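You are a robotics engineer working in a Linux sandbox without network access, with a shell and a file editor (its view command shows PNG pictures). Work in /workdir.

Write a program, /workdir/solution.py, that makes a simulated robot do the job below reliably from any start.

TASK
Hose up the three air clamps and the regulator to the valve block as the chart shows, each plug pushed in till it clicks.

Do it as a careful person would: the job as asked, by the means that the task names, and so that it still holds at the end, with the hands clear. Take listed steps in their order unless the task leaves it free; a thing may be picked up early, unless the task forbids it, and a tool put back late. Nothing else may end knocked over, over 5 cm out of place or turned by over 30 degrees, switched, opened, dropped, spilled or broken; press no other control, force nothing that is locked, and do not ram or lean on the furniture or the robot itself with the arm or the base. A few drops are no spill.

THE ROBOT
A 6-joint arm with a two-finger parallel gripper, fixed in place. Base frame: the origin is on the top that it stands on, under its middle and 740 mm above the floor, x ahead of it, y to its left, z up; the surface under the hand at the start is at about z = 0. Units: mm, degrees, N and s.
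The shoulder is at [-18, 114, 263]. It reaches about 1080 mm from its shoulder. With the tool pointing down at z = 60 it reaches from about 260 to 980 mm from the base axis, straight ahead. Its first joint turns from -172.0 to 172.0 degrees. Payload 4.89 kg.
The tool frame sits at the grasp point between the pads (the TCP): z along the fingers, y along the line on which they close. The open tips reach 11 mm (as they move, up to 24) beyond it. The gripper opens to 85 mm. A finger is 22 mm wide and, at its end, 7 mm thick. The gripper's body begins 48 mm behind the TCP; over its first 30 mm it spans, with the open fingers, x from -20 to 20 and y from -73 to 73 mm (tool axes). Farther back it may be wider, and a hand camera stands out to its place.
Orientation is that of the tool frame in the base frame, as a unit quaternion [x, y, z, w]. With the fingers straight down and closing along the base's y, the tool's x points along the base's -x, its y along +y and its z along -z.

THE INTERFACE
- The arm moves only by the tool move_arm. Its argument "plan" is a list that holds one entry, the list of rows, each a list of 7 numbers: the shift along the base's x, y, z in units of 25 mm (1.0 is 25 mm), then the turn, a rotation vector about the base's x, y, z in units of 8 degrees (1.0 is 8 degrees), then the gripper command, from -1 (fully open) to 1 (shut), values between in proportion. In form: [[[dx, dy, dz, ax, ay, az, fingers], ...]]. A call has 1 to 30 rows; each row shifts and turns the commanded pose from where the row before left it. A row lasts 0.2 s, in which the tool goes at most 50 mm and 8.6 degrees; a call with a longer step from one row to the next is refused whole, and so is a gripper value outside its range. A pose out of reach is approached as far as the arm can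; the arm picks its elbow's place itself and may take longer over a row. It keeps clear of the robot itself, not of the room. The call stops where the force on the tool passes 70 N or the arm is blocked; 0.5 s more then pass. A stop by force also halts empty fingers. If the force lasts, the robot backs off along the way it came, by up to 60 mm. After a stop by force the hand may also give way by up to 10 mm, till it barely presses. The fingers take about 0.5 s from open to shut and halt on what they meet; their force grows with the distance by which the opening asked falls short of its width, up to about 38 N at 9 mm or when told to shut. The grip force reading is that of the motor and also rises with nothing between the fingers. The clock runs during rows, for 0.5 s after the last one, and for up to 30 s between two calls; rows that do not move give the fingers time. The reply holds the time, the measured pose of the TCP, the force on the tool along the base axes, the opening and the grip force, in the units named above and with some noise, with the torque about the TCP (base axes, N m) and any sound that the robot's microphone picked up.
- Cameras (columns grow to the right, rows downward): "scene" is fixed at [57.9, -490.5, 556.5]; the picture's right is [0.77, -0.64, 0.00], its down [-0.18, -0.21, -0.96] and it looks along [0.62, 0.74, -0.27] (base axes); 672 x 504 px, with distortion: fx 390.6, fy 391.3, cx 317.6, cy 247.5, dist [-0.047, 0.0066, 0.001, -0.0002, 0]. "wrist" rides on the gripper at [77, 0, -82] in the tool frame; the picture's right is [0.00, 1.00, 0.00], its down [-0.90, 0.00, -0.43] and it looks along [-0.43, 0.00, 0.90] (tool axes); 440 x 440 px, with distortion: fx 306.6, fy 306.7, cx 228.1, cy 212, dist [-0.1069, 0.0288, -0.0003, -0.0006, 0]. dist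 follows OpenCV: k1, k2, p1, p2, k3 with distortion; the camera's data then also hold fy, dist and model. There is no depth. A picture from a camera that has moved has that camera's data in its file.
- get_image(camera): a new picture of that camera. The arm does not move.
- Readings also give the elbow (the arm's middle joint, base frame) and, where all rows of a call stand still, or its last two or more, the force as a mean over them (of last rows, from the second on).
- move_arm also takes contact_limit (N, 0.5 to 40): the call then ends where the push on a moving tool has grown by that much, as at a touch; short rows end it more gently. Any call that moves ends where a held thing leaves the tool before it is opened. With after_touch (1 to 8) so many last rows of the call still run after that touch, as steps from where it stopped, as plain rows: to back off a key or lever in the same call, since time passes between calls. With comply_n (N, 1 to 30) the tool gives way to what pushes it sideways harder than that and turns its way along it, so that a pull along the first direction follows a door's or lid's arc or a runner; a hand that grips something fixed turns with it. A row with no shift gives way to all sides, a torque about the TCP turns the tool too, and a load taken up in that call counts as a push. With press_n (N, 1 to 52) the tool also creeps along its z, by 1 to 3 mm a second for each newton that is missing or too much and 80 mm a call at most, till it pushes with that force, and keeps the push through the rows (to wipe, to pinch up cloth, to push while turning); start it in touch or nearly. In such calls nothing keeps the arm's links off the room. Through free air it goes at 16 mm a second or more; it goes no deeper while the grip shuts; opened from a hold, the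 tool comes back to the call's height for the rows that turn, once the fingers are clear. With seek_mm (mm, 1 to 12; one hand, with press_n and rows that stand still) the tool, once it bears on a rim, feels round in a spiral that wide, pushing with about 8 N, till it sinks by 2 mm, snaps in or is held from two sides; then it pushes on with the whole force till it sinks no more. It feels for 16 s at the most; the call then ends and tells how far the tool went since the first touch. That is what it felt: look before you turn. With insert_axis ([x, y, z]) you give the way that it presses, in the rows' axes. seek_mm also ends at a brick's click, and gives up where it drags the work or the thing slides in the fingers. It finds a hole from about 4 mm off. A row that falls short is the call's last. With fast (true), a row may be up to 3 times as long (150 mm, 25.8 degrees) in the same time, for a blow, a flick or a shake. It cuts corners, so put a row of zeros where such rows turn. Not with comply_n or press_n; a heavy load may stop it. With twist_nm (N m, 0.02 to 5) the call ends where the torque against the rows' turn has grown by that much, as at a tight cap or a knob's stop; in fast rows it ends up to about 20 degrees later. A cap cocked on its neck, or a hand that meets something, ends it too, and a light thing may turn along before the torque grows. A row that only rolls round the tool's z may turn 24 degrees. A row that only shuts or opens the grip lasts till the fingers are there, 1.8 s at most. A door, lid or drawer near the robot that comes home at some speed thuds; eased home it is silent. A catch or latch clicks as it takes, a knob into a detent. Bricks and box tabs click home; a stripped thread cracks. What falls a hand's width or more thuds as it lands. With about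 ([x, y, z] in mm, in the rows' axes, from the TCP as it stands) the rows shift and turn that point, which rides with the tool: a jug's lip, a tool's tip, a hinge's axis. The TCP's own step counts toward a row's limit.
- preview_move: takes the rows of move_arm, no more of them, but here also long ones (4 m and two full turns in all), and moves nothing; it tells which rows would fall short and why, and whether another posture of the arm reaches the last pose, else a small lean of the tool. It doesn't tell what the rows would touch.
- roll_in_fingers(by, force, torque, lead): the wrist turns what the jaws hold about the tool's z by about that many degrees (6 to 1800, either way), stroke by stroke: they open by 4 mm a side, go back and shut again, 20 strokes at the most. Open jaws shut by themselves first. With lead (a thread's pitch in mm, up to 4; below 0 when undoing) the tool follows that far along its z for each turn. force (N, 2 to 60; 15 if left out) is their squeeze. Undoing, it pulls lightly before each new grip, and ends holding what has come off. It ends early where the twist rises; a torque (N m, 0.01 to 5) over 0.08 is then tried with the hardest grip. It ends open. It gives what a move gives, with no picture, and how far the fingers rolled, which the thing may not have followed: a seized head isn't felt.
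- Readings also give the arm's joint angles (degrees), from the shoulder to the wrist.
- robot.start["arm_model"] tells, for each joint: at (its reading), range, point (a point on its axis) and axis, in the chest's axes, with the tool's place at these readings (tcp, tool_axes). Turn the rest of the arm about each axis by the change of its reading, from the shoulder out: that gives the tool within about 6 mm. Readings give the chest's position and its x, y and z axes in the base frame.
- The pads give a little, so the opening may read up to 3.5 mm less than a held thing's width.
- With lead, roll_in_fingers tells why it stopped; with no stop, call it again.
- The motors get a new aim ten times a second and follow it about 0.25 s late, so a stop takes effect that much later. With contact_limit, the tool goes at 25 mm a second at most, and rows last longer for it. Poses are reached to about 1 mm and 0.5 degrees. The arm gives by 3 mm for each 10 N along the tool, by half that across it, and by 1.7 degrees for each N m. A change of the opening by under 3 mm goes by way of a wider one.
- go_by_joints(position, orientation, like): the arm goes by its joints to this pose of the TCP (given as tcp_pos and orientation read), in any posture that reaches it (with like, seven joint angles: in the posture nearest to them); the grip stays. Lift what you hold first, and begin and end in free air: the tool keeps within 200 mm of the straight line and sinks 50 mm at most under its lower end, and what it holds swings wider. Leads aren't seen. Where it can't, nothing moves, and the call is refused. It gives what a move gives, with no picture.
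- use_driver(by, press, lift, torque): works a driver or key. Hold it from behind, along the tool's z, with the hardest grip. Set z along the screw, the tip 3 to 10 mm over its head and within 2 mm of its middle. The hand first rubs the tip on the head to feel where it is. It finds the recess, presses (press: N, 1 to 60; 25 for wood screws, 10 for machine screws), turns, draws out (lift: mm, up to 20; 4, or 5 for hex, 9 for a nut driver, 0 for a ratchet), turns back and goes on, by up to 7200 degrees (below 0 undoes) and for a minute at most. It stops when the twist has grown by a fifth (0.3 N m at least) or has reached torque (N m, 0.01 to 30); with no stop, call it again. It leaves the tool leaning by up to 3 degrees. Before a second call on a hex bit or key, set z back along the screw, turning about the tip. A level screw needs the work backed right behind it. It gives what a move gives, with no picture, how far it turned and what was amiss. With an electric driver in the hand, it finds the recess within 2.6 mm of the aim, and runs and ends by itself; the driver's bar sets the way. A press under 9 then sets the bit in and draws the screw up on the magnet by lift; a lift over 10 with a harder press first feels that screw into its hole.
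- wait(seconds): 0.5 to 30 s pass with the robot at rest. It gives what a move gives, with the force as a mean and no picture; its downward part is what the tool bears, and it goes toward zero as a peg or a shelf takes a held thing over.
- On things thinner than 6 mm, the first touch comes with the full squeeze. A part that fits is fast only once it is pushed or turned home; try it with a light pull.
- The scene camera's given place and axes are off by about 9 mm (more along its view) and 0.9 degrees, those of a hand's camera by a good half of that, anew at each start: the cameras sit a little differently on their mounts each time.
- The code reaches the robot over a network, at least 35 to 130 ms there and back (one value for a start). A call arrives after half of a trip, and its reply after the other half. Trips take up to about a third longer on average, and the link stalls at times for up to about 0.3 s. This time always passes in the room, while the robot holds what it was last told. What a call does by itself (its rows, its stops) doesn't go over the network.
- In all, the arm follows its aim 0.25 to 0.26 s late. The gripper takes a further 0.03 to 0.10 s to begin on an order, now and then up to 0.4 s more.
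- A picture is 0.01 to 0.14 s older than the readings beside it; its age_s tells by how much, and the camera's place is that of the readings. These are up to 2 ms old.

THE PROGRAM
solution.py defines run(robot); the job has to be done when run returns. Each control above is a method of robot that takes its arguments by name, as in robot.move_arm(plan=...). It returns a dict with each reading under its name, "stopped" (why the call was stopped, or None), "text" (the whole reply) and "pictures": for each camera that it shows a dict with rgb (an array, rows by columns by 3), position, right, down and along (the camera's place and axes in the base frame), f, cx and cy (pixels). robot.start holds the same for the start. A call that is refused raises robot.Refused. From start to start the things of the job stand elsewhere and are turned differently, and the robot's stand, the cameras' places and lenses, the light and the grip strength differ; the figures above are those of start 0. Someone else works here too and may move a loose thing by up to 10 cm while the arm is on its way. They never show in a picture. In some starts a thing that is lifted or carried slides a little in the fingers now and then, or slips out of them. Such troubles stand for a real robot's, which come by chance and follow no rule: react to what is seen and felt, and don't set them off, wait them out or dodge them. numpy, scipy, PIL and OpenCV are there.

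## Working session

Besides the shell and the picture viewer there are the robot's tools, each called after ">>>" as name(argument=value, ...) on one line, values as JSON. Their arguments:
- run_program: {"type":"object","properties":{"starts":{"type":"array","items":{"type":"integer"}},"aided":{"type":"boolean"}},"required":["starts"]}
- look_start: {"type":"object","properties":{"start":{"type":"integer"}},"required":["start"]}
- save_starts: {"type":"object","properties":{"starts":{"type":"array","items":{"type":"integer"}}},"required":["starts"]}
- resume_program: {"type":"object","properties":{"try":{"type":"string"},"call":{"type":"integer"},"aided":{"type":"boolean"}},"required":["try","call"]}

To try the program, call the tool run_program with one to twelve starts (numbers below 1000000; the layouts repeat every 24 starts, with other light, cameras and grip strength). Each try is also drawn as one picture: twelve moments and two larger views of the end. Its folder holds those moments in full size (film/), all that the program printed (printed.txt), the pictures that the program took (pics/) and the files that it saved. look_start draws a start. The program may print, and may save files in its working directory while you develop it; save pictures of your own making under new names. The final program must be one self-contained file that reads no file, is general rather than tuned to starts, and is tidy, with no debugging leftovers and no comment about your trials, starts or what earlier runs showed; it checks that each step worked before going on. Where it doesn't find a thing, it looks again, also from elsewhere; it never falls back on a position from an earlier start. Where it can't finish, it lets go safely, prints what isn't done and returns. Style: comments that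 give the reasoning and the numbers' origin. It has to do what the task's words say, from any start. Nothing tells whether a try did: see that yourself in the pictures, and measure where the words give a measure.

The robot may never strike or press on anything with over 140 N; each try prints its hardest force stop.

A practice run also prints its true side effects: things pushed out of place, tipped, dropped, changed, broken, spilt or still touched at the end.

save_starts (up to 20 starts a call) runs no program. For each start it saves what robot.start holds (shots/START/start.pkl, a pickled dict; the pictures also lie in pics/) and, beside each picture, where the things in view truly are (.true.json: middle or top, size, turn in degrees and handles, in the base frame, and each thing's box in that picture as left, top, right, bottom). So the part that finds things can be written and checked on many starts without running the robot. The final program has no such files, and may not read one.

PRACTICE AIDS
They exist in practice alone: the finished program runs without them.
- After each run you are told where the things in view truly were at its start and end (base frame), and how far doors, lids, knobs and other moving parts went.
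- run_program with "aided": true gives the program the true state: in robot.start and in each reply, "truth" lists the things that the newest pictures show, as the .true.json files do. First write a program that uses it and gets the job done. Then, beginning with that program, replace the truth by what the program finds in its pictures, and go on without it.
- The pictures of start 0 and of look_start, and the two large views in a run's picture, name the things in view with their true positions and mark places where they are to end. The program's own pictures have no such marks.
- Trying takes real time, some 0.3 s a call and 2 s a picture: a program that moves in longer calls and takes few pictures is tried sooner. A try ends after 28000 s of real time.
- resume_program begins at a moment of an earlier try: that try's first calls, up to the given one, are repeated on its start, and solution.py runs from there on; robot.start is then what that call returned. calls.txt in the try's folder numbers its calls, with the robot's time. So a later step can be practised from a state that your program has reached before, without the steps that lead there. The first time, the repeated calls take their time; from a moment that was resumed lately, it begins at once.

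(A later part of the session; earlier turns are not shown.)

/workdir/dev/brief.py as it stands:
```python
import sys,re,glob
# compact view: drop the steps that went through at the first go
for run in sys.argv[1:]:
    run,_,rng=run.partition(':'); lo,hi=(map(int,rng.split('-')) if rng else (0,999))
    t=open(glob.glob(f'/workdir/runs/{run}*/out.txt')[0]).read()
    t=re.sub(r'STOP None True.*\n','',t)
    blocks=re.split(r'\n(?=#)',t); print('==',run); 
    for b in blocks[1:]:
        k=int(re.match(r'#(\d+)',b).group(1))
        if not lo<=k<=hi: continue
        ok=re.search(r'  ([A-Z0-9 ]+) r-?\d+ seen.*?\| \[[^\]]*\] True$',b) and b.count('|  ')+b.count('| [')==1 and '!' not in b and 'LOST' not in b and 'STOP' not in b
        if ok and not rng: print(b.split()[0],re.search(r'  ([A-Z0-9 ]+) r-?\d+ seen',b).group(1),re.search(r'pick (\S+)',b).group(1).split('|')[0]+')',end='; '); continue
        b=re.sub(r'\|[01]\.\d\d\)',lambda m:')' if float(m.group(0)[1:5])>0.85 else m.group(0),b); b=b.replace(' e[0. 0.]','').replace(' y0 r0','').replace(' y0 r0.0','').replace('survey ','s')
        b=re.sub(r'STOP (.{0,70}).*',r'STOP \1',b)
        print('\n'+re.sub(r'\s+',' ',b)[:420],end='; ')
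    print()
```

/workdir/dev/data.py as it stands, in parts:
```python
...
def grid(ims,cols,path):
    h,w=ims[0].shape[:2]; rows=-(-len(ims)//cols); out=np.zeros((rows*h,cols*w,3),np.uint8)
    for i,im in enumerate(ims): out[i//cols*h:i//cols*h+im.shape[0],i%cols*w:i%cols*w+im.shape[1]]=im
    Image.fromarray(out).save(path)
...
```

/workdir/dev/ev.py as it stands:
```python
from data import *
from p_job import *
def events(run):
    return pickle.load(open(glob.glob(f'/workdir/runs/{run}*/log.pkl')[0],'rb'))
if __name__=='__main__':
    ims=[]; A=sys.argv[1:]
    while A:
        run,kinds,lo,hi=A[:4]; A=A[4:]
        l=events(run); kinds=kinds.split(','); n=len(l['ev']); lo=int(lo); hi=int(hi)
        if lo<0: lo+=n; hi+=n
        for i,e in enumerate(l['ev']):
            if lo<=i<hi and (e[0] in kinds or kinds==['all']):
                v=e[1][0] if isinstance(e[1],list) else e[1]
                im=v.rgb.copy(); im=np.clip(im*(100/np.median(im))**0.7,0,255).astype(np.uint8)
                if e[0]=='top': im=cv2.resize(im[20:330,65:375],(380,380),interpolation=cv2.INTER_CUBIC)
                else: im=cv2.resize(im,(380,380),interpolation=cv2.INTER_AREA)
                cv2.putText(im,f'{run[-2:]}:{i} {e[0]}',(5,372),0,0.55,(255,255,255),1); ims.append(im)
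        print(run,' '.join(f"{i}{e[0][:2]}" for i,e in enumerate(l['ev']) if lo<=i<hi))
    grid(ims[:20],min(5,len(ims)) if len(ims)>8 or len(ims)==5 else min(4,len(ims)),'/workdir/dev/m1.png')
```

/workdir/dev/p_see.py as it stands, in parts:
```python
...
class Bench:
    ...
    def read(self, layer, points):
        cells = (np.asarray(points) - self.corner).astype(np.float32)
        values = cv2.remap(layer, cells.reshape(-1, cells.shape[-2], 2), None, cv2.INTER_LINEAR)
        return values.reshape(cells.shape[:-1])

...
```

>>> run_program(starts=[96,99,100,107,108,110,111,113,115,117,118,119])

```text
start 96: the program ran to its end; ended at 1376 s after 690 calls; force stops 0; side effects: none; picture: runs/021_start96/film.png
truly, at the start (base frame, mm): red air hose middle [436.0, 129.0, 4.0]; red hose plug middle [317.0, 179.0, 8.0], turned 56.0 degrees; red hose plug middle [343.0, 219.0, 8.0], turned 56.0 degrees; blue air hose middle [407.0, 268.0, 4.0]; blue hose plug middle [278.0, 277.0, 8.0], turned 75.0 degrees; blue hose plug middle [290.0, 323.0, 8.0], turned 75.0 degrees; yellow air hose middle [424.0, 596.0, 17.0]; yellow hose plug middle [381.0, 477.0, 10.0], turned -16.0 degrees; yellow hose plug middle [356.0, 493.0, 10.0], turned -39.0 degrees; blue air hose middle [401.0, 471.0, 4.0]; blue hose plug middle [285.0, 529.0, 8.0], turned 54.0 degrees; blue hose plug middle [312.0, 564.0, 8.0], turned 54.0 degrees; yellow air hose middle [403.0, 668.0, 4.0]; yellow hose plug middle [285.0, 620.0, 8.0], turned 101.0 degrees; yellow hose plug middle [272.0, 664.0, 8.0], turned 101.0 degrees; blue air hose middle [467.0, 678.0, 10.0]
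truly, at the end (base frame, mm): red air hose middle [337.0, 350.0, 43.0]; red hose plug middle [218.0, 255.0, 50.0], turned 90.0 degrees; red hose plug middle [218.0, 442.0, 50.0], turned 90.0 degrees; blue air hose middle [334.0, 444.0, 40.0]; blue hose plug middle [218.0, 337.0, 50.0], turned 91.0 degrees; blue hose plug middle [218.0, 550.0, 50.0], turned 90.0 degrees; yellow air hose middle [333.0, 479.0, 38.0]; yellow hose plug middle [218.0, 586.0, 50.0], turned -90.0 degrees; yellow hose plug middle [218.0, 373.0, 50.0], turned -89.0 degrees; blue air hose middle [328.0, 603.0, 38.0]; blue hose plug middle [218.0, 479.0, 50.0], turned 91.0 degrees; blue hose plug middle [218.0, 727.0, 50.0], turned 89.0 degrees; yellow air hose middle [326.0, 638.0, 30.0]; yellow hose plug middle [218.0, 514.0, 50.0], turned 90.0 degrees; yellow hose plug middle [218.0, 763.0, 50.0], turned 89.0 degrees; blue air hose middle [333.0, 723.0, 35.0]
RESULT 14 1375.5 []

start 99: the program ran to its end; ended at 1690 s after 770 calls; force stops 0; side effects: none; picture: runs/021_start99/film.png
truly, at the start (base frame, mm): red air hose middle [385.0, 217.0, 4.0]; red hose plug middle [258.0, 191.0, 8.0], turned 91.0 degrees; red hose plug middle [258.0, 238.0, 8.0], turned 91.0 degrees; blue air hose middle [393.0, 390.0, 20.0]; blue hose plug middle [289.0, 316.0, 9.0], turned 107.0 degrees; blue hose plug middle [275.0, 344.0, 8.0], turned 116.0 degrees; yellow air hose middle [400.0, 426.0, 12.0]; yellow hose plug middle [275.0, 434.0, 9.0], turned -87.0 degrees; yellow hose plug middle [279.0, 457.0, 10.0], turned -111.0 degrees; blue air hose middle [388.0, 542.0, 4.0]; blue hose plug middle [267.0, 499.0, 8.0], turned 99.0 degrees; blue hose plug middle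 [259.0, 545.0, 8.0], turned 99.0 degrees; yellow air hose middle [453.0, 672.0, 8.0]; yellow hose plug middle [333.0, 623.0, 8.0], turned 103.0 degrees; yellow hose plug middle [328.0, 656.0, 8.0], turned 108.0 degrees; blue air hose middle [436.0, 683.0, 7.0]
truly, at the end (base frame, mm): red air hose middle [338.0, 350.0, 36.0]; red hose plug middle [219.0, 255.0, 50.0], turned 91.0 degrees; red hose plug middle [219.0, 442.0, 50.0], turned 90.0 degrees; blue air hose middle [334.0, 446.0, 34.0]; blue hose plug middle [219.0, 337.0, 50.0], turned 91.0 degrees; blue hose plug middle [219.0, 550.0, 50.0], turned 90.0 degrees; yellow air hose middle [350.0, 535.0, 40.0]; yellow hose plug middle [219.0, 586.0, 50.0], turned -90.0 degrees; yellow hose plug middle [238.0, 449.0, 9.0], turned -67.0 degrees; blue air hose middle [328.0, 602.0, 33.0]; blue hose plug middle [219.0, 478.0, 50.0], turned 91.0 degrees; blue hose plug middle [219.0, 727.0, 50.0], turned 89.0 degrees; yellow air hose middle [327.0, 639.0, 31.0]; yellow hose plug middle [219.0, 514.0, 50.0], turned 91.0 degrees; yellow hose plug middle [219.0, 763.0, 50.0], turned 89.0 degrees; blue air hose middle [336.0, 724.0, 40.0]
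RESULT 13 1689.2 []

start 100: the simulator could not run this start; take another

start 107: the program ran to its end; ended at 1819 s after 765 calls; force stops 0; side effects: none; picture: runs/021_start107/film.png
truly, at the start (base frame, mm): red air hose middle [281.0, -301.0, 9.0]; red hose plug middle [169.0, -236.0, 8.0], turned 50.0 degrees; red hose plug middle [192.0, -211.0, 8.0], turned 54.0 degrees; blue air hose middle [307.0, -291.0, 6.0]; blue hose plug middle [264.0, -175.0, 9.0], turned -153.0 degrees; blue hose plug middle [292.0, -165.0, 8.0], turned -178.0 degrees; yellow air hose middle [442.0, -293.0, 4.0]; yellow hose plug middle [411.0, -167.0, 8.0], turned 4.0 degrees; yellow hose plug middle [458.0, -164.0, 8.0], turned 3.0 degrees; blue air hose middle [529.0, -277.0, 4.0]; blue hose plug middle [546.0, -148.0, 8.0], turned -18.0 degrees; blue hose plug middle [590.0, -164.0, 8.0], turned -18.0 degrees; yellow air hose middle [646.0, -268.0, 4.0]; yellow hose plug middle [645.0, -139.0, 8.0], turned -10.0 degrees; yellow hose plug middle [692.0, -148.0, 8.0], turned -10.0 degrees; blue air hose middle [826.0, -269.0, 14.0]
truly, at the end (base frame, mm): red air hose middle [366.0, -186.0, 40.0]; red hose plug middle [255.0, -69.0, 50.0], turned 0.0 degrees; red hose plug middle [442.0, -69.0, 50.0], turned 0.0 degrees; blue air hose middle [448.0, -168.0, 43.0]; blue hose plug middle [550.0, -69.0, 50.0], turned 179.0 degrees; blue hose plug middle [337.0, -69.0, 50.0], turned -179.0 degrees; yellow air hose middle [480.0, -184.0, 33.0]; yellow hose plug middle [373.0, -69.0, 50.0], turned 0.0 degrees; yellow hose plug middle [586.0, -69.0, 50.0], turned 0.0 degrees; blue air hose middle [602.0, -178.0, 32.0]; blue hose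 plug middle [478.0, -69.0, 50.0], turned 1.0 degrees; yellow air hose middle [638.0, -179.0, 34.0]; yellow hose plug middle [514.0, -69.0, 50.0], turned 1.0 degrees; blue air hose middle [685.0, -200.0, 37.0]; blue hose plug middle [622.0, -69.0, 50.0], turned 0.0 degrees; yellow air hose middle [758.0, -185.0, 37.0]
RESULT 13 1817.8 ['thud']

start 108: the program ran to its end; ended at 2095 s after 1022 calls; force stops 0; side effects: none; picture: runs/021_start108/film.png
truly, at the start (base frame, mm): red air hose middle [370.0, 103.0, 4.0]; red hose plug middle [243.0, 131.0, 8.0], turned 67.0 degrees; red hose plug middle [262.0, 174.0, 8.0], turned 67.0 degrees; blue air hose middle [382.0, 285.0, 6.0]; blue hose plug middle [264.0, 241.0, 9.0], turned -64.0 degrees; blue hose plug middle [259.0, 280.0, 8.0], turned -94.0 degrees; yellow air hose middle [366.0, 350.0, 6.0]; yellow hose plug middle [239.0, 342.0, 8.0], turned 83.0 degrees; yellow hose plug middle [240.0, 384.0, 8.0], turned 84.0 degrees; blue air hose middle [337.0, 444.0, 4.0]; blue hose plug middle [216.0, 489.0, 8.0], turned 59.0 degrees; blue hose plug middle [241.0, 529.0, 8.0], turned 59.0 degrees; yellow air hose middle [360.0, 690.0, 13.0]; yellow hose plug middle [277.0, 596.0, 9.0], turned -35.0 degrees; yellow hose plug middle [253.0, 624.0, 9.0], turned -62.0 degrees; blue air hose middle [351.0, 629.0, 8.0]
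truly, at the end (base frame, mm): red air hose middle [289.0, 300.0, 44.0]; red hose plug middle [169.0, 205.0, 50.0], turned 90.0 degrees; red hose plug middle [169.0, 392.0, 50.0], turned 90.0 degrees; blue air hose middle [285.0, 393.0, 43.0]; blue hose plug middle [169.0, 500.0, 50.0], turned -91.0 degrees; blue hose plug middle [170.0, 287.0, 50.0], turned -89.0 degrees; yellow air hose middle [285.0, 430.0, 39.0]; yellow hose plug middle [169.0, 323.0, 50.0], turned 91.0 degrees; yellow hose plug middle [170.0, 536.0, 50.0], turned 90.0 degrees; blue air hose middle [278.0, 551.0, 30.0]; blue hose plug middle [169.0, 428.0, 50.0], turned 91.0 degrees; blue hose plug middle [169.0, 676.0, 50.0], turned 89.0 degrees; yellow air hose middle [276.0, 586.0, 32.0]; yellow hose plug middle [169.0, 713.0, 50.0], turned -91.0 degrees; yellow hose plug middle [169.0, 464.0, 50.0], turned -89.0 degrees; blue air hose middle [304.0, 570.0, 19.0]
RESULT 13 2094.1 []

start 110: the program ran to its end; ended at 1155 s after 627 calls; force stops 0; side effects: none; picture: runs/021_start110/film.png
truly, at the start (base frame, mm): red air hose middle [450.0, 163.0, 4.0]; red hose plug middle [326.0, 199.0, 8.0], turned 64.0 degrees; red hose plug middle [342.0, 232.0, 8.0], turned 68.0 degrees; blue air hose middle [390.0, 285.0, 4.0]; blue hose plug middle [269.0, 322.0, 8.0], turned 62.0 degrees; blue hose plug middle [285.0, 364.0, 8.0], turned 62.0 degrees; yellow air hose middle [469.0, 482.0, 4.0]; yellow hose plug middle [346.0, 443.0, 8.0], turned 97.0 degrees; yellow hose plug middle [341.0, 489.0, 8.0], turned 97.0 degrees; blue air hose middle [412.0, 598.0, 4.0]; blue hose plug middle [292.0, 548.0, 8.0], turned 102.0 degrees; blue hose plug middle [283.0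, 594.0, 8.0], turned 102.0 degrees; yellow air hose middle [408.0, 692.0, 11.0]; yellow hose plug middle [291.0, 649.0, 9.0], turned -64.0 degrees; yellow hose plug middle [284.0, 675.0, 8.0], turned -89.0 degrees; blue air hose middle [409.0, 720.0, 5.0]
truly, at the end (base frame, mm): red air hose middle [339.0, 349.0, 42.0]; red hose plug middle [219.0, 255.0, 50.0], turned 91.0 degrees; red hose plug middle [219.0, 442.0, 50.0], turned 90.0 degrees; blue air hose middle [335.0, 443.0, 42.0]; blue hose plug middle [219.0, 337.0, 50.0], turned 90.0 degrees; blue hose plug middle [219.0, 550.0, 50.0], turned 90.0 degrees; yellow air hose middle [335.0, 480.0, 41.0]; yellow hose plug middle [219.0, 373.0, 50.0], turned 91.0 degrees; yellow hose plug middle [219.0, 586.0, 50.0], turned 90.0 degrees; blue air hose middle [327.0, 601.0, 26.0]; blue hose plug middle [219.0, 478.0, 50.0], turned 91.0 degrees; blue hose plug middle [220.0, 726.0, 49.0], turned 89.0 degrees; yellow air hose middle [299.0, 645.0, 45.0]; yellow hose plug middle [220.0, 763.0, 50.0], turned -91.0 degrees; yellow hose plug middle [219.0, 515.0, 50.0], turned -88.0 degrees; blue air hose middle [313.0, 710.0, 46.0]
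RESULT 14 1154.6 []

start 111: the simulator could not run this start; take another

start 113: the simulator could not run this start; take another

start 115: the program ran to its end; ended at 1314 s after 662 calls; force stops 0; side effects: none; picture: runs/021_start115/film.png
truly, at the start (base frame, mm): red air hose middle [204.0, -292.0, 4.0]; red hose plug middle [226.0, -164.0, 8.0], turned -20.0 degrees; red hose plug middle [270.0, -181.0, 8.0], turned -20.0 degrees; blue air hose middle [421.0, -353.0, 4.0]; blue hose plug middle [329.0, -262.0, 8.0], turned 35.0 degrees; blue hose plug middle [368.0, -236.0, 8.0], turned 35.0 degrees; yellow air hose middle [345.0, -278.0, 14.0]; yellow hose plug middle [382.0, -160.0, 8.0], turned -22.0 degrees; yellow hose plug middle [426.0, -177.0, 8.0], turned -22.0 degrees; blue air hose middle [554.0, -308.0, 4.0]; blue hose plug middle [498.0, -191.0, 8.0], turned 15.0 degrees; blue hose plug middle [544.0, -179.0, 8.0], turned 15.0 degrees; yellow air hose middle [689.0, -332.0, 4.0]; yellow hose plug middle [656.0, -207.0, 8.0], turned 4.0 degrees; yellow hose plug middle [703.0, -204.0, 8.0], turned 4.0 degrees; blue air hose middle [760.0, -332.0, 4.0]
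truly, at the end (base frame, mm): red air hose middle [349.0, -238.0, 40.0]; red hose plug middle [255.0, -119.0, 50.0], turned 1.0 degrees; red hose plug middle [442.0, -119.0, 50.0], turned 0.0 degrees; blue air hose middle [444.0, -235.0, 37.0]; blue hose plug middle [337.0, -119.0, 50.0], turned 0.0 degrees; blue hose plug middle [550.0, -119.0, 50.0], turned 0.0 degrees; yellow air hose middle [472.0, -235.0, 37.0]; yellow hose plug middle [373.0, -119.0, 50.0], turned 1.0 degrees; yellow hose plug middle [586.0, -119.0, 50.0], turned -1.0 degrees; blue air hose middle [602.0, -228.0, 33.0]; blue hose plug middle [478.0, -119.0, 50.0], turned 1.0 degrees; blue hose plug middle [727.0, -119.0, 50.0], turned -1.0 degrees; yellow air hose middle [637.0, -228.0, 31.0]; yellow hose plug middle [514.0, -119.0, 50.0], turned 1.0 degrees; yellow hose plug middle [762.0, -119.0, 50.0], turned -2.0 degrees; blue air hose middle [724.0, -235.0, 37.0]
RESULT 14 1313.0 []

start 117: the program ran to its end; ended at 949 s after 554 calls; force stops 0; side effects: none; picture: runs/021_start117/film.png
truly, at the start (base frame, mm): red air hose middle [208.0, -286.0, 4.0]; red hose plug middle [214.0, -157.0, 8.0], turned -13.0 degrees; red hose plug middle [260.0, -168.0, 8.0], turned -13.0 degrees; blue air hose middle [412.0, -392.0, 9.0]; blue hose plug middle [327.0, -301.0, 10.0], turned -129.0 degrees; blue hose plug middle [359.0, -280.0, 8.0], turned -160.0 degrees; yellow air hose middle [417.0, -394.0, 9.0]; yellow hose plug middle [440.0, -269.0, 8.0], turned -21.0 degrees; yellow hose plug middle [484.0, -282.0, 8.0], turned -22.0 degrees; blue air hose middle [523.0, -300.0, 4.0]; blue hose plug middle [504.0, -170.0, 8.0], turned -10.0 degrees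; blue hose plug middle [550.0, -178.0, 8.0], turned -11.0 degrees; yellow air hose middle [647.0, -342.0, 4.0]; yellow hose plug middle [657.0, -213.0, 8.0], turned -15.0 degrees; yellow hose plug middle [702.0, -225.0, 8.0], turned -15.0 degrees; blue air hose middle [771.0, -348.0, 4.0]
truly, at the end (base frame, mm): red air hose middle [349.0, -239.0, 41.0]; red hose plug middle [255.0, -119.0, 50.0], turned 0.0 degrees; red hose plug middle [442.0, -119.0, 50.0], turned 0.0 degrees; blue air hose middle [443.0, -235.0, 41.0]; blue hose plug middle [550.0, -119.0, 50.0], turned 180.0 degrees; blue hose plug middle [337.0, -119.0, 50.0], turned -179.0 degrees; yellow air hose middle [479.0, -235.0, 37.0]; yellow hose plug middle [373.0, -119.0, 50.0], turned 0.0 degrees; yellow hose plug middle [586.0, -119.0, 50.0], turned 0.0 degrees; blue air hose middle [607.0, -228.0, 35.0]; blue hose plug middle [478.0, -119.0, 50.0], turned 1.0 degrees; yellow air hose middle [638.0, -228.0, 33.0]; yellow hose plug middle [514.0, -119.0, 50.0], turned 0.0 degrees; blue air hose middle [724.0, -236.0, 37.0]; blue hose plug middle [622.0, -119.0, 50.0], turned 0.0 degrees; yellow air hose middle [759.0, -236.0, 39.0]
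RESULT 14 945.0 []

start 118: the program ran to its end; ended at 1872 s after 886 calls; force stops 0; side effects: none; picture: runs/021_start118/film.png
truly, at the start (base frame, mm): red air hose middle [176.0, -308.0, 4.0]; red hose plug middle [200.0, -181.0, 8.0], turned -21.0 degrees; red hose plug middle [244.0, -199.0, 8.0], turned -21.0 degrees; blue air hose middle [328.0, -309.0, 4.0]; blue hose plug middle [311.0, -181.0, 8.0], turned -3.0 degrees; blue hose plug middle [358.0, -184.0, 8.0], turned -3.0 degrees; yellow air hose middle [466.0, -280.0, 4.0]; yellow hose plug middle [410.0, -164.0, 8.0], turned 15.0 degrees; yellow hose plug middle [456.0, -152.0, 8.0], turned 15.0 degrees; blue air hose middle [563.0, -259.0, 6.0]; blue hose plug middle [540.0, -130.0, 8.0], turned 0.0 degrees; blue hose plug middle [598.0, -135.0, 8.0], turned -5.0 degrees; yellow air hose middle [578.0, -291.0, 9.0]; yellow hose plug middle [643.0, -183.0, 9.0], turned -40.0 degrees; yellow hose plug middle [671.0, -202.0, 9.0], turned -38.0 degrees; blue air hose middle [833.0, -312.0, 9.0]
truly, at the end (base frame, mm): red air hose middle [349.0, -189.0, 43.0]; red hose plug middle [255.0, -69.0, 50.0], turned 0.0 degrees; red hose plug middle [442.0, -69.0, 50.0], turned 0.0 degrees; blue air hose middle [444.0, -185.0, 41.0]; blue hose plug middle [337.0, -69.0, 50.0], turned 1.0 degrees; blue hose plug middle [550.0, -69.0, 50.0], turned -1.0 degrees; yellow air hose middle [480.0, -185.0, 39.0]; yellow hose plug middle [373.0, -69.0, 50.0], turned 1.0 degrees; yellow hose plug middle [586.0, -69.0, 50.0], turned 0.0 degrees; blue air hose middle [613.0, -176.0, 36.0]; blue hose plug middle [479.0, -69.0, 50.0], turned 2.0 degrees; yellow air hose middle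 [633.0, -178.0, 37.0]; yellow hose plug middle [514.0, -69.0, 50.0], turned 1.0 degrees; blue air hose middle [722.0, -184.0, 50.0]; blue hose plug middle [654.0, -221.0, 10.0], turned -80.0 degrees; blue hose plug middle [622.0, -70.0, 50.0], turned -179.0 degrees
RESULT 13 1871.6 []

start 119: the program ran to its end; ended at 1598 s after 781 calls; force stops 0; side effects: none; picture: runs/021_start119/film.png
truly, at the start (base frame, mm): red air hose middle [391.0, 253.0, 6.0]; red hose plug middle [294.0, 170.0, 8.0], turned 123.0 degrees; red hose plug middle [282.0, 188.0, 8.0], turned 128.0 degrees; blue air hose middle [339.0, 240.0, 10.0]; blue hose plug middle [219.0, 272.0, 9.0], turned -98.0 degrees; blue hose plug middle [226.0, 297.0, 8.0], turned -122.0 degrees; yellow air hose middle [304.0, 391.0, 4.0]; yellow hose plug middle [176.0, 374.0, 8.0], turned 87.0 degrees; yellow hose plug middle [178.0, 421.0, 8.0], turned 87.0 degrees; blue air hose middle [304.0, 525.0, 17.0]; blue hose plug middle [190.0, 467.0, 9.0], turned 98.0 degrees; blue hose plug middle [175.0, 521.0, 8.0], turned 100.0 degrees; yellow air hose middle [298.0, 631.0, 7.0]; yellow hose plug middle [187.0, 570.0, 8.0], turned 112.0 degrees; yellow hose plug middle [171.0, 614.0, 8.0], turned 112.0 degrees; blue air hose middle [383.0, 587.0, 6.0]
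truly, at the end (base frame, mm): red air hose middle [235.0, 316.0, 39.0]; red hose plug middle [119.0, 205.0, 50.0], turned 90.0 degrees; red hose plug middle [119.0, 392.0, 50.0], turned 90.0 degrees; blue air hose middle [219.0, 397.0, 44.0]; blue hose plug middle [119.0, 500.0, 50.0], turned -91.0 degrees; blue hose plug middle [119.0, 287.0, 50.0], turned -89.0 degrees; yellow air hose middle [233.0, 429.0, 32.0]; yellow hose plug middle [119.0, 323.0, 50.0], turned 90.0 degrees; yellow hose plug middle [119.0, 536.0, 50.0], turned 90.0 degrees; blue air hose middle [227.0, 550.0, 32.0]; blue hose plug middle [119.0, 428.0, 50.0], turned 93.0 degrees; blue hose plug middle [119.0, 677.0, 50.0], turned 89.0 degrees; yellow air hose middle [228.0, 585.0, 28.0]; yellow hose plug middle [119.0, 464.0, 50.0], turned 91.0 degrees; yellow hose plug middle [119.0, 713.0, 50.0], turned 89.0 degrees; blue air hose middle [236.0, 674.0, 41.0]
RESULT 14 1597.1 []
```

```bash
cd /workdir/dev; ls -d ../runs/021*; for s in 100 111 113; do ls ../runs/021_start$s 2>/dev/null | head; tail -3 ../runs/021_start$s/out.txt 2>/dev/null | cut -c1-200; done; sed -i 's/\[:420\]/[:330]/' brief.py; python3 - <<'E'
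s=open('brief.py').read()
s=s.replace("    blocks=re.split","    t=re.sub(r'  crossed.*\\n','',t); t=re.sub(r' seen \\[.*?\\] -?\\d+ s\\S+ f\\S+','',t) if 0 else t\n    blocks=re.split")
s=s.replace("        b=re.sub(r'\\|[01]","        b=re.sub(r' c\\d+ t\\d+','',b); b=re.sub(r'seen \\[.*?\\] -?\\d+ s\\S+ f\\S+ \\| \\[[^\\]]*\\] True','OK',b); b=re.sub(r' \\| \\[[^\\]]*\\]','|',b); b=re.sub(r'seen \\[.*?\\] -?\\d+ s\\S+ f\\S+','',b)\n        b=re.sub(r'\\|[01]")
open('brief.py','w').write(s)
E
python3 brief.py 021_start99 021_start107
```

```text
../runs/021_start100
../runs/021_start107
../runs/021_start108
../runs/021_start110
../runs/021_start113
../runs/021_start115
../runs/021_start117
../runs/021_start118
../runs/021_start119
../runs/021_start96
../runs/021_start99
log.pkl
out.txt
pics
printed.txt
solution.py
#48 c521 t881 survey 34
  mate (y(7,-86,46|0.99), 8, 8) 80
  pick y(7,-86,46|1.00) [body a-6 l45 y0 r0 o30 e[0. 0.] c0.0] h1.1 f1 w17.4  
log.pkl
out.txt
pics
printed.txt
solution.py
#45 c504 t861 survey -86
  hose [b(-116,-151,8|0.95), b(-70,-145,8|0.96)] 1
  pick b(-70,-145,8|1.00) [body a-6 l45 y0 r0 o30 e[0. 0.] c0.0] h0.8 f1 w17.1  
== 021_start99

#0 s320 hose [b(294,-112,-34), b(333,-138,-37)] 2; 
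#1 s16 hose [y(13,-72,-18), y(-8,-68,2)]X1 2 wedge 4.6 f0 wedge 1.0 f3 pick y(-8,-68,1) [body! a8 l45 o23 c11.7] h1.3 f0 w17.2 move lay [ 56. -124.] -17 3.6 ; 
#3 s-54 hose [y(23,-94,-26), y(58,-126,-27)] 2 pick y(22,-93,-26) [body a-6 l45 o30 c4.0] h1.4 f0 w17.0 move lay [-34. -93.] -6 0.6 ; 
#5 s86 hose [y(-32,-92,-5), y(56,-126,-27)] 3; #6 1A b(60,-63,10); 
#9 s146 mate (b(103,-30,-10), 21, 7) (b(-122,-97,28), 60, 13) 95; #10 ORANGE OPEN y(215,-122,19); #13 ORANGE CLOSE b(102,-31,-10); #16 1B y(170,-84,50); 
#19 s320 hose [b(354,-138,-24), b(326,-134,9)]X1 1 pick b(326,-133,8) [body a6 l35 o28 c6.9] h1.1 f0 w17.0 move lay [ 414. -101.] -12 1.0 withdraw stopped [ 407. -131. 58.] [ 0. 1. -0.] withdraw stopped [ 408. -132. 66.] [-0. -0. -1.]; #21 3A b(347,-98,-2); 
#24 s421 hose [y(390,-190,-2), y(437,-191,-3)] 1 pick y(390,-189,0) [body a-5 l45 y-30 r0 o42 c6.2] h0.5 f0 w17.3 3B r0 False| True; 
#28 s300 mate (b(364,-108,-57), 10, 10) 80 mate (y(416,-170,-78), 29, 9) 100; #29 WHITE CLOSE b(362,-108,-57); 
#32 s326 mate (y(428,-79,-52), 30, 10) 100 pick y(426,-80,-52) [body a-6 l45 o30 c0.0] h0.8 f2 w17.3 WHITE OPEN r-20 False home True; #35 2B y(64,-133,-34); #38 2A b(-70,-111,71); 
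#41 s20 mate (y(11,-37,31), 6, 6) 80 mate (b(-70,-144,69), 16, 16) 80; #42 GREEN CLOSE b(-68,-145,70); 
#45 s34 mate (y(7,-30,24), 9, 9) 80 no grasp y(7,-30,24) y(9,-30,27) no grasp y(7,-30,24) y(6,-28,22); 
#48 s94 mate (y(7,-29,25), 9, 9) 80 no grasp y(7,-29,25) y(9,-30,26) no grasp y(7,-29,25) y(8,-28,20); 
#51 s-26 mate (y(7,-29,26), 9, 9) 80 no grasp y(7,-29,26) y(9,-30,26) no grasp y(7,-29,26) y(8,-28,20); 
#54 s34 mate (y(7,-29,23), 10, 10) 80 no grasp y(7,-29,23) y(9,-30,27) no grasp y(7,-29,23) y(8,-28,20); 
#57 s94 mate (y(7,-29,24), 9, 9) 80 no grasp y(7,-29,24) y(9,-30,27) no grasp y(7,-29,24) y(8,-28,22); 
#60 s-26 mate (y(7,-30,26), 9, 9) 80 no grasp y(7,-30,26) y(9,-30,27) no grasp y(7,-30,26) y(8,-28,20); 
#63 s34 mate (y(7,-29,23), 9, 9) 80 no grasp y(7,-29,23) y(9,-30,28) no grasp y(7,-29,23) y(8,-28,22); 
#66 s94 mate (y(6,-29,21), 9, 9) 80 no grasp y(6,-29,21) y(9,-30,26) no grasp y(6,-29,21) y(8,-28,20); 
#69 s-26 mate (y(8,-29,26), 10, 10) 80 no grasp y(8,-29,26) y(9,-30,27) no grasp y(8,-29,26) y(8,-28,22); 
#72 s-187 hose [r(-250,-52,0), r(-204,-51,1)] 1 pick r(-202,-52,0) [body a-6 l45 o30 c0.0] h1.0 f1 w17.1 P r0 False| False home True; #76 REGULATOR OUT r(-164,-84,50); 
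#79 s360; 
#80 s150; 
#81 s-80 RESULT 13 1689.2 [] ; 
== 021_start107

#0 s320 hose [b(310,-108,29), b(344,-92,29)] 2; 
#1 s16 hose [y(-30,-110,4), y(17,-108,2)] 2; #2 1A b(102,-92,-19); 
#5 s146 mate (b(161,-71,-40), 30, 8) 101; #6 1B y(202,-82,-11); #9 ORANGE OPEN y(238,-83,-47); #12 ORANGE CLOSE b(160,-70,-40); 
#15 s320 hose [b(310,-108,30), b(344,-92,29)] 1 pick b(310,-108,26) [body a-6 l45 o30 e[ 5. -2.] x[21. -6.] c1.3] h1.0 f0 w17.3 3A r0 False home True; 
#18 s421 hose [y(437,-104,-71), y(428,-85,-50)]X0 2 wedge 7.9 f4 wedge 7.9 f3 pick y(436,-105,-73) [body! a-6 l45 o23 c10.8] h8.2 f1 w16.3 move lay [396. -49.] -28 2.4 ; 
#20 s351 hose [y(395,-54,-52,z28)] 2; 
#21 s480 hose [y(395,-54,-50,z28)] 1 pick y(394,-50,-36) [body a-6 l45 o30 c4.0] h1.1 f0 w17.3 move lay [418. -90.] -29 0.7 ; #23 3B y(386,-86,-52); 
#26 s300 mate (b(338,-65,-41), 9, 9) 80 mate (y(402,-132,-66), 16, 12) 85; 
#27 s326 mate (y(401,-132,-66), 32, 12) 100 pick y(399,-133,-66) [body a-6 l45 o30 c0.0] h-0.1 f1 w16.2 WHITE OPEN r0 False| True; 
#31 s290 mate (b(345,-34,-32), 11, 11) 80 no grasp b(345,-34,-32) b(343,-34,-33) no grasp b(345,-34,-32) b(346,-32,-28); 
#34 s230 mate (b(346,-33,-29), 11, 11) 80 no grasp b(346,-33,-29) b(343,-34,-33) no grasp b(346,-33,-29) b(346,-32,-28); 
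#37 s350 mate (b(345,-34,-29), 12, 12) 80 no grasp b(345,-34,-29) b(343,-34,-33) no grasp b(345,-34,-29) b(346,-32,-28); 
#40 s290 mate (b(345,-34,-32), 11, 11) 80 no grasp b(345,-34,-32) b(344,-34,-34) no grasp b(345,-34,-32) b(346,-32,-28); 
#43 s230 mate (b(346,-33,-29), 10, 10) 80 no grasp b(346,-33,-29) b(344,-34,-34) no grasp b(346,-33,-29) b(346,-32,-28); 
#46 s350 mate (b(345,-34,-28), 12, 12) 80 no grasp b(345,-34,-28) b(343,-34,-33) no grasp b(345,-34,-28) b(346,-32,-28); 
#49 s290 mate (b(345,-33,-31), 12, 12) 80 no grasp b(345,-33,-31) b(343,-34,-33) no grasp b(345,-33,-31) b(346,-32,-28); 
#52 s230 mate (b(346,-33,-29), 11, 11) 80 no grasp b(346,-33,-29) b(343,-34,-33) no grasp b(346,-33,-29) b(346,-32,-28); 
#55 s350 mate (b(345,-34,-29), 11, 11) 80 no grasp b(345,-34,-29) b(344,-34,-34) no grasp b(345,-34,-29) b(346,-32,-28); #58 2B y(17,-108,1); 
#61 s-86 hose [b(-150,-109,0), b(-176,-118,28)]X0 1 pick b(-150,-109,0) [body a8 l45 o26 c6.9] h0.1 f1 w17.1 move lay [-238. -101.] 17 0.9 ; #63 2A b(-180,-82,18); 
#66 s20 mate (y(-21,-97,53), 9, 9) 80 mate (b(-112,-70,53), 31, 11) 100; #67 GREEN CLOSE b(-110,-70,52); #70 GREEN OPEN y(-20,-97,52); 
#73 s-187 hose [r(-154,-218,88), r(-145,-160,76)] 1 pick r(-146,-160,75) [body a-6 l45 o30 c0.0] h0.5 f1 w17.2 P r0 False| False home True; #77 REGULATOR OUT r(-168,-176,83); 
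#80 s360; 
#81 s150; 
#82 s-80 RESULT 13 1817.8 ['thud'] ; 
```

```bash
cd /workdir/dev && python3 - <<'E'
s=open('brief.py').read()
s=s.replace("        print('\\n'+re.sub","        if 'no grasp' in b and 'pick' not in b:\n            key=re.search(r'no grasp (\\w)\\((-?\\d+)',b); key=(key.group(1),int(key.group(2))//12)\n            if key==globals().get('last'): print('#%d same;'%k,end=' '); continue\n            last=key\n        print('\\n'+re.sub")
open('brief.py','w').write(s)
E
python3 brief.py 021_start108 021_start118
```

```text
== 021_start108

#0 s320 hose [b(294,-78,-37), b(328,-102,-35)] 2 pick b(292,-80,-38) [body a-6 l45 o30 c4.0] h0.9 f0 w17.3 move lay [356. -48.] -23 8.0 ; 
#2 s250 hose [b(359,-46,-26), b(384,-68,-23)] 2; 
#3 s16 hose [y(-50,-83,-8), y(-8,-83,-5)] 2; #4 1A b(94,-59,-31); 
#7 s146 mate (b(147,-59,-35), 24, 6) 98; 
#8 s218 hose [y(324,-65,7), y(287,-80,34)]X1 4 pick y(287,-80,33) [body a-6 l45 o30 c4.0] h0.4 f1 w17.0 move lay [423. -88.] -10 1.8 ; 
#10 s148 hose [y(326,-70,4), y(427,-88,-16)] 3 wedge 1.5 f2 wedge 0.1 f4 pick y(326,-70,1) [body! a-6 l45 o23 c6.5] h0.1 f1 w17.2 1B r0 OK; 
#13 s182 mate (y(312,-106,-62), 31, 12) 99 pick y(310,-107,-62) [body a1 l45 y-10 r0 o35 c5.4] h1.2 f3 w16.8 move lay [214. -75.] -42 2.1 ; 
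#15 s122 mate (y(209,-80,-45), 34, 10) 104 wedge 0.3 f4 wedge 0.1 f3 pick y(209,-81,-46) [body! a-6 l45 o23 c5.4] h0.6 f1 w17.2 ORANGE OPEN r0 OK; #18 ORANGE CLOSE b(147,-60,-34); 
#21 s320 hose [b(218,-105,-38), b(241,-124,-42)] 1 pick b(242,-125,-47) [body a-6 l45 o28 e[ 22. -23.] c12.5] h14.7 f3 w27.7 MISS move; 
#24 s250 hose [b(216,-102,-38), b(232,-114,-34|0.85)] 1 no grasp b(232,-114,-34|0.85) b(232,-116,-34,z14) no grasp b(232,-114,-34|0.85) b(232,-116,-32,z14|0.81) no grasp b(216,-102,-38) b(218,-102,-38) no grasp b(216,-102,-38) b(219,-100,-40); #29 same; #34 same; #39 same; 
#44 s480 hose [b(233,-114,-32)] 2 no grasp b(233,-114,-32) b(234,-113,-33) wedge 5.0 f2 wedge 0.3 f3 pick b(232,-116,-28,z14|0.81) [body! a-16 l25 o23 e[-20. 29.] c26.9] h0.9 f4 w0.3 MISS move; 
#48 s320 hose [b(216,-92,-43), b(257,-132,-47|0.72)] 1 pick b(258,-132,-49) [body a-5 l45 y10 r0 o35 e[ 1. -11.] x[ 1. -15.] c8.3] h0.2 f2 w0.0 MISS move; 
#51 s250 hose [b(210,-89,-39), b(246,-118,-40)] 1 pick b(249,-116,-40) [body a-5 l45 y10 r0 o35 e[ 18. -25.] x[ 18. -29.] c16.3] h0.5 f3 w0.0 MISS move; #55 3A b(198,-80,-33); #58 3B y(395,-148,-18); 
#61 s300 mate (b(296,-99,-48), 18, 18) 80 mate (y(400,-140,-68), 29, 9) 100; 
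#62 s290 mate (b(296,-98,-49|0.85), 18, 18) 80 pick b(295,-98,-50) [body a-6 l45 o30 e[ 5. -6.] c1.4] h0.4 f4 w0.0 MISS ; 
#65 s230 mate (b(271,-56,-31), 11, 11) 80 no grasp b(271,-56,-31) b(271,-56,-32) no grasp b(271,-56,-31) b(272,-55,-33); #68 same; #71 same; #74 same; #77 same; #80 same; #83 same; #86 same; #89 WHITE OPEN y(396,-137,-69); 
#92 s16 hose [y(-50,-83,-8), y(-8,-83,-6)] 1 pick y(-8,-84,-4) [body a-6 l45 o30 c0.0] h0.9 f1 w17.3 2B r0 False| True; 
#96 s-86 hose [b(-112,-102,-4), b(-150,-107,27)]X0 1 pick b(-112,-103,-3) [body a-6 l45 o30 c4.0] h1.1 f1 w17.3 move lay [-192. -143.] 18 1.6 ; #98 2A b(-148,-113,20); 
#101 s20 mate (y(-14,-81,47), 10, 10) 80 mate (b(-72,-135,66), 21, 9) (b(272,-56,-31), 29, 13) 92; 
#102 s-2 mate (b(-72,-135,66), 21, 9) (b(272,-56,-29), 28, 12) 92; 
#103 s58 mate (b(-72,-134,66), 20, 9) (b(272,-56,-31), 27, 11) 91; 
#104 s-62 mate (b(-71,-135,66), 29, 9) 78 pick b(-71,-135,66) [body a-6 l45 o30 c0.0] h0.9 f1 w17.4 GREEN CLOSE r0 False| True; #108 GREEN OPEN y(-9,-76,46); #111 P r(-219,-106,-23); #114 REGULATOR OUT r(-170,-92,53); 
#117 s360; 
#118 s150; 
#119 s-80 RESULT 13 2094.1 [] ; 
== 021_start118

#0 s320 hose [b(347,-140,16), b(295,-178,56)]X1 2 pick b(295,-177,56) [body a-8 l35 o30 c4.8] h0.3 f1 w17.0 move lay [383. -89.] 9 1.3 ; 
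#2 s250 hose [b(326,-122,18), b(382,-91,15)] 2; 
#3 s16 hose [y(-32,-107,15), y(14,-95,16)] 2; #4 1A b(97,-74,0); 
#7 s146 mate (b(168,-50,-26), 27, 13) 94; #8 1B y(198,-122,-66); 
#11 s182 mate (y(211,-152,-70), 32, 10) 102 pick y(211,-152,-71) [body a-6 l45 o30 c0.0] h1.0 f1 w15.1 ORANGE OPEN r0 False| True; 
#15 s146 mate (b(208,-20,52), 43, 27) 97 pick b(208,-21,52) [body a-11 l45 y-10 r-6 o35 e[ 3. -3.] x[ 7. -7.] c8.5] h1.6 f1 w15.5 move lay [200. -93.] -49 1.1 stopped [212. -41. 24.]; 
#17 s86 mate (b(204,-22,52), 87, 25) 142 pick b(204,-22,52) [body a-12 l45 y0 r-6 o30 e[ 3. -2.] x[ 3. -10.] c7.8] h0.7 f2 w17.4 move lay [ 204. -102.] -52 1.0 ; #19 ORANGE CLOSE b(219,-44,-14); #22 3A b(326,-121,19); 
#25 s421 hose [y(404,-122,-75), y(414,-162,-75)] 1 pick y(402,-123,-76) [body a-6 l45 o30 c0.0] h-0.1 f1 w17.2 3B r0 False| True; 
#29 s300 mate (b(304,-44,-37), 18, 18) 80 mate (y(376,-153,-74), 38, 18) 100; 
#30 s326 mate (y(376,-153,-74), 39, 19) 100 pick y(373,-153,-76) [body a-6 l45 o30 c0.0] h0.1 f1 w17.0 WHITE OPEN r0 False| False home True; 
#34 s290 mate (b(290,-28,-27), 18, 18) 80 pick b(290,-28,-28) [body a-5 l45 y10 r-6 o35 e[ 39. -34.] c18.6] h21.3 f6 w0.2 MISS move; 
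#38 s230 mate (b(270,-26,-20), 36, 16) 100 no grasp b(270,-26,-20) b(270,-26,-24) pick b(272,-24,-22) [tube a-87 l10 y92 r0 o24 c16.8] h0.4 f2 w4.5 move lay [ 392. -144.] -67 6.7 stopped [ 363. -154. 20.]; 
#41 s350 mate (b(196,-111,80), 16, 16) 80 pick b(193,-110,86) [tube a-125 l10 y-14 r0 o24 c15.0] h0.7 f2 w0.2 MISS move; 
#45 s290 mate (b(191,-113,82), 13, 13) 80 pick b(189,-112,85) [tube a-126 l35 y-3 r0 o24 c17.0] h-0.0 f2 w1.8 MISS move; 
#49 s230 mate (b(190,-114,82), 33, 13) 100 pick b(190,-114,82,z14) [tube a-146 l10 y-8 r0 o24 c19.5] h-0.1 f1 w0.0 MISS move; 
#53 s350 mate (b(189,-113,82), 14, 14) 80 pick b(189,-114,85,z14) [tube a-165 l10 y-16 r0 o24 c22.0] h1.1 f1 w1.9 MISS move withdraw stopped [ 361. -142. 60.] [-2. 4. -1.]; 
#57 s290 mate (b(182,-162,112), 15, 15) 80 pick b(178,-162,116|0.80) [body a-6 l45 o30 e[-7. 5.] x[ 1. 25.] c7.5] h0.7 f3 w17.1 carry stopped row 16: the force on the tool changed by as much [300. -78. 67.] lay [ 386. -170.] -73 4.2 stopped [296. -90. 66.]; 
#61 s230 mate (b(227,-160,97|0.76), 20, 20) 80 pick b(227,-158,95|0.68) [body a-5 l45 y20 r0 o39 e[ 12. -25.] x[ 12. -37.] c6.4] h14.2 f2 w38.6 MISS move; 
#64 s350 mate (b(222,-155,98|0.84), 18, 18) 80 wedge 9.0 f5 wedge 6.0 f5 pick b(221,-155,94|0.85) [body! a-6 l45 o23 e[-16. 3.] c11.4] h7.0 f3 w10.1 MISS move; #67 2B y(14,-96,17); 
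#70 s-86 hose [b(-131,-125,-3), b(-84,-128,-3)] 1 pick b(-84,-128,-4) [body a-6 l45 o30 c0.0] h-0.1 f0 w16.8 carry stopped row 1: the held thing left the tool; the commande [ -85. -133. 67.]; 
#73 s-156 hose [b(-130,-123,2), b(-84,-122,4)] 1 pick b(-84,-122,4) [body a-6 l45 o30 c2.0] h-0.0 f0 w17.7 2A r0 False| True; 
#77 s20 mate (y(-23,-97,54), 11, 11) 80 mate (b(-75,-110,59), 50, 10) 120; #78 GREEN CLOSE b(-73,-111,58); #81 GREEN OPEN y(-22,-96,52); #84 P r(-199,-142,-21); 
#87 s-110 mate (r(-175,-98,54), 10, 10) 80 pick r(-174,-98,55) [body a-6 l45 o30 c0.0] h0.0 f0 w17.3 REGULATOR OUT r0 False| True; 
#91 s360; 
#92 s150; 
#93 s-80 RESULT 13 1871.6 [] ; 
```

```bash
cd /workdir/dev && cat > tops.py <<'E'
from ev import *
# usage: RUN i,i,i RUN i,i ... : chosen events side by side
ims=[]; A=sys.argv[1:]
while A:
    run,idx=A[:2]; A=A[2:]; l=events(run)
    for i in map(int,idx.split(',')):
        e=l['ev'][i]; v=e[1][0] if isinstance(e[1],list) else e[1]
        im=np.clip(v.rgb*(100/np.median(v.rgb))**0.7,0,255).astype(np.uint8)
        im=cv2.resize(im[20:330,65:375],(340,340),interpolation=cv2.INTER_CUBIC) if e[0]=='top' else cv2.resize(im,(340,340),interpolation=cv2.INTER_AREA)
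        cv2.putText(im,f'{run[9:]}:{i} {e[0]}',(5,333),0,0.5,(255,255,255),1); ims.append(im)
grid(ims,min(5,len(ims)),'/workdir/dev/m1.png')
E
python3 tops.py 021_start108 0,2,8,13,21 021_start99 35,38,41,45,46 021_start107 26,31,32 021_start118 15,22,25,29,34,41,57 && echo ok
```

```text
ok
```

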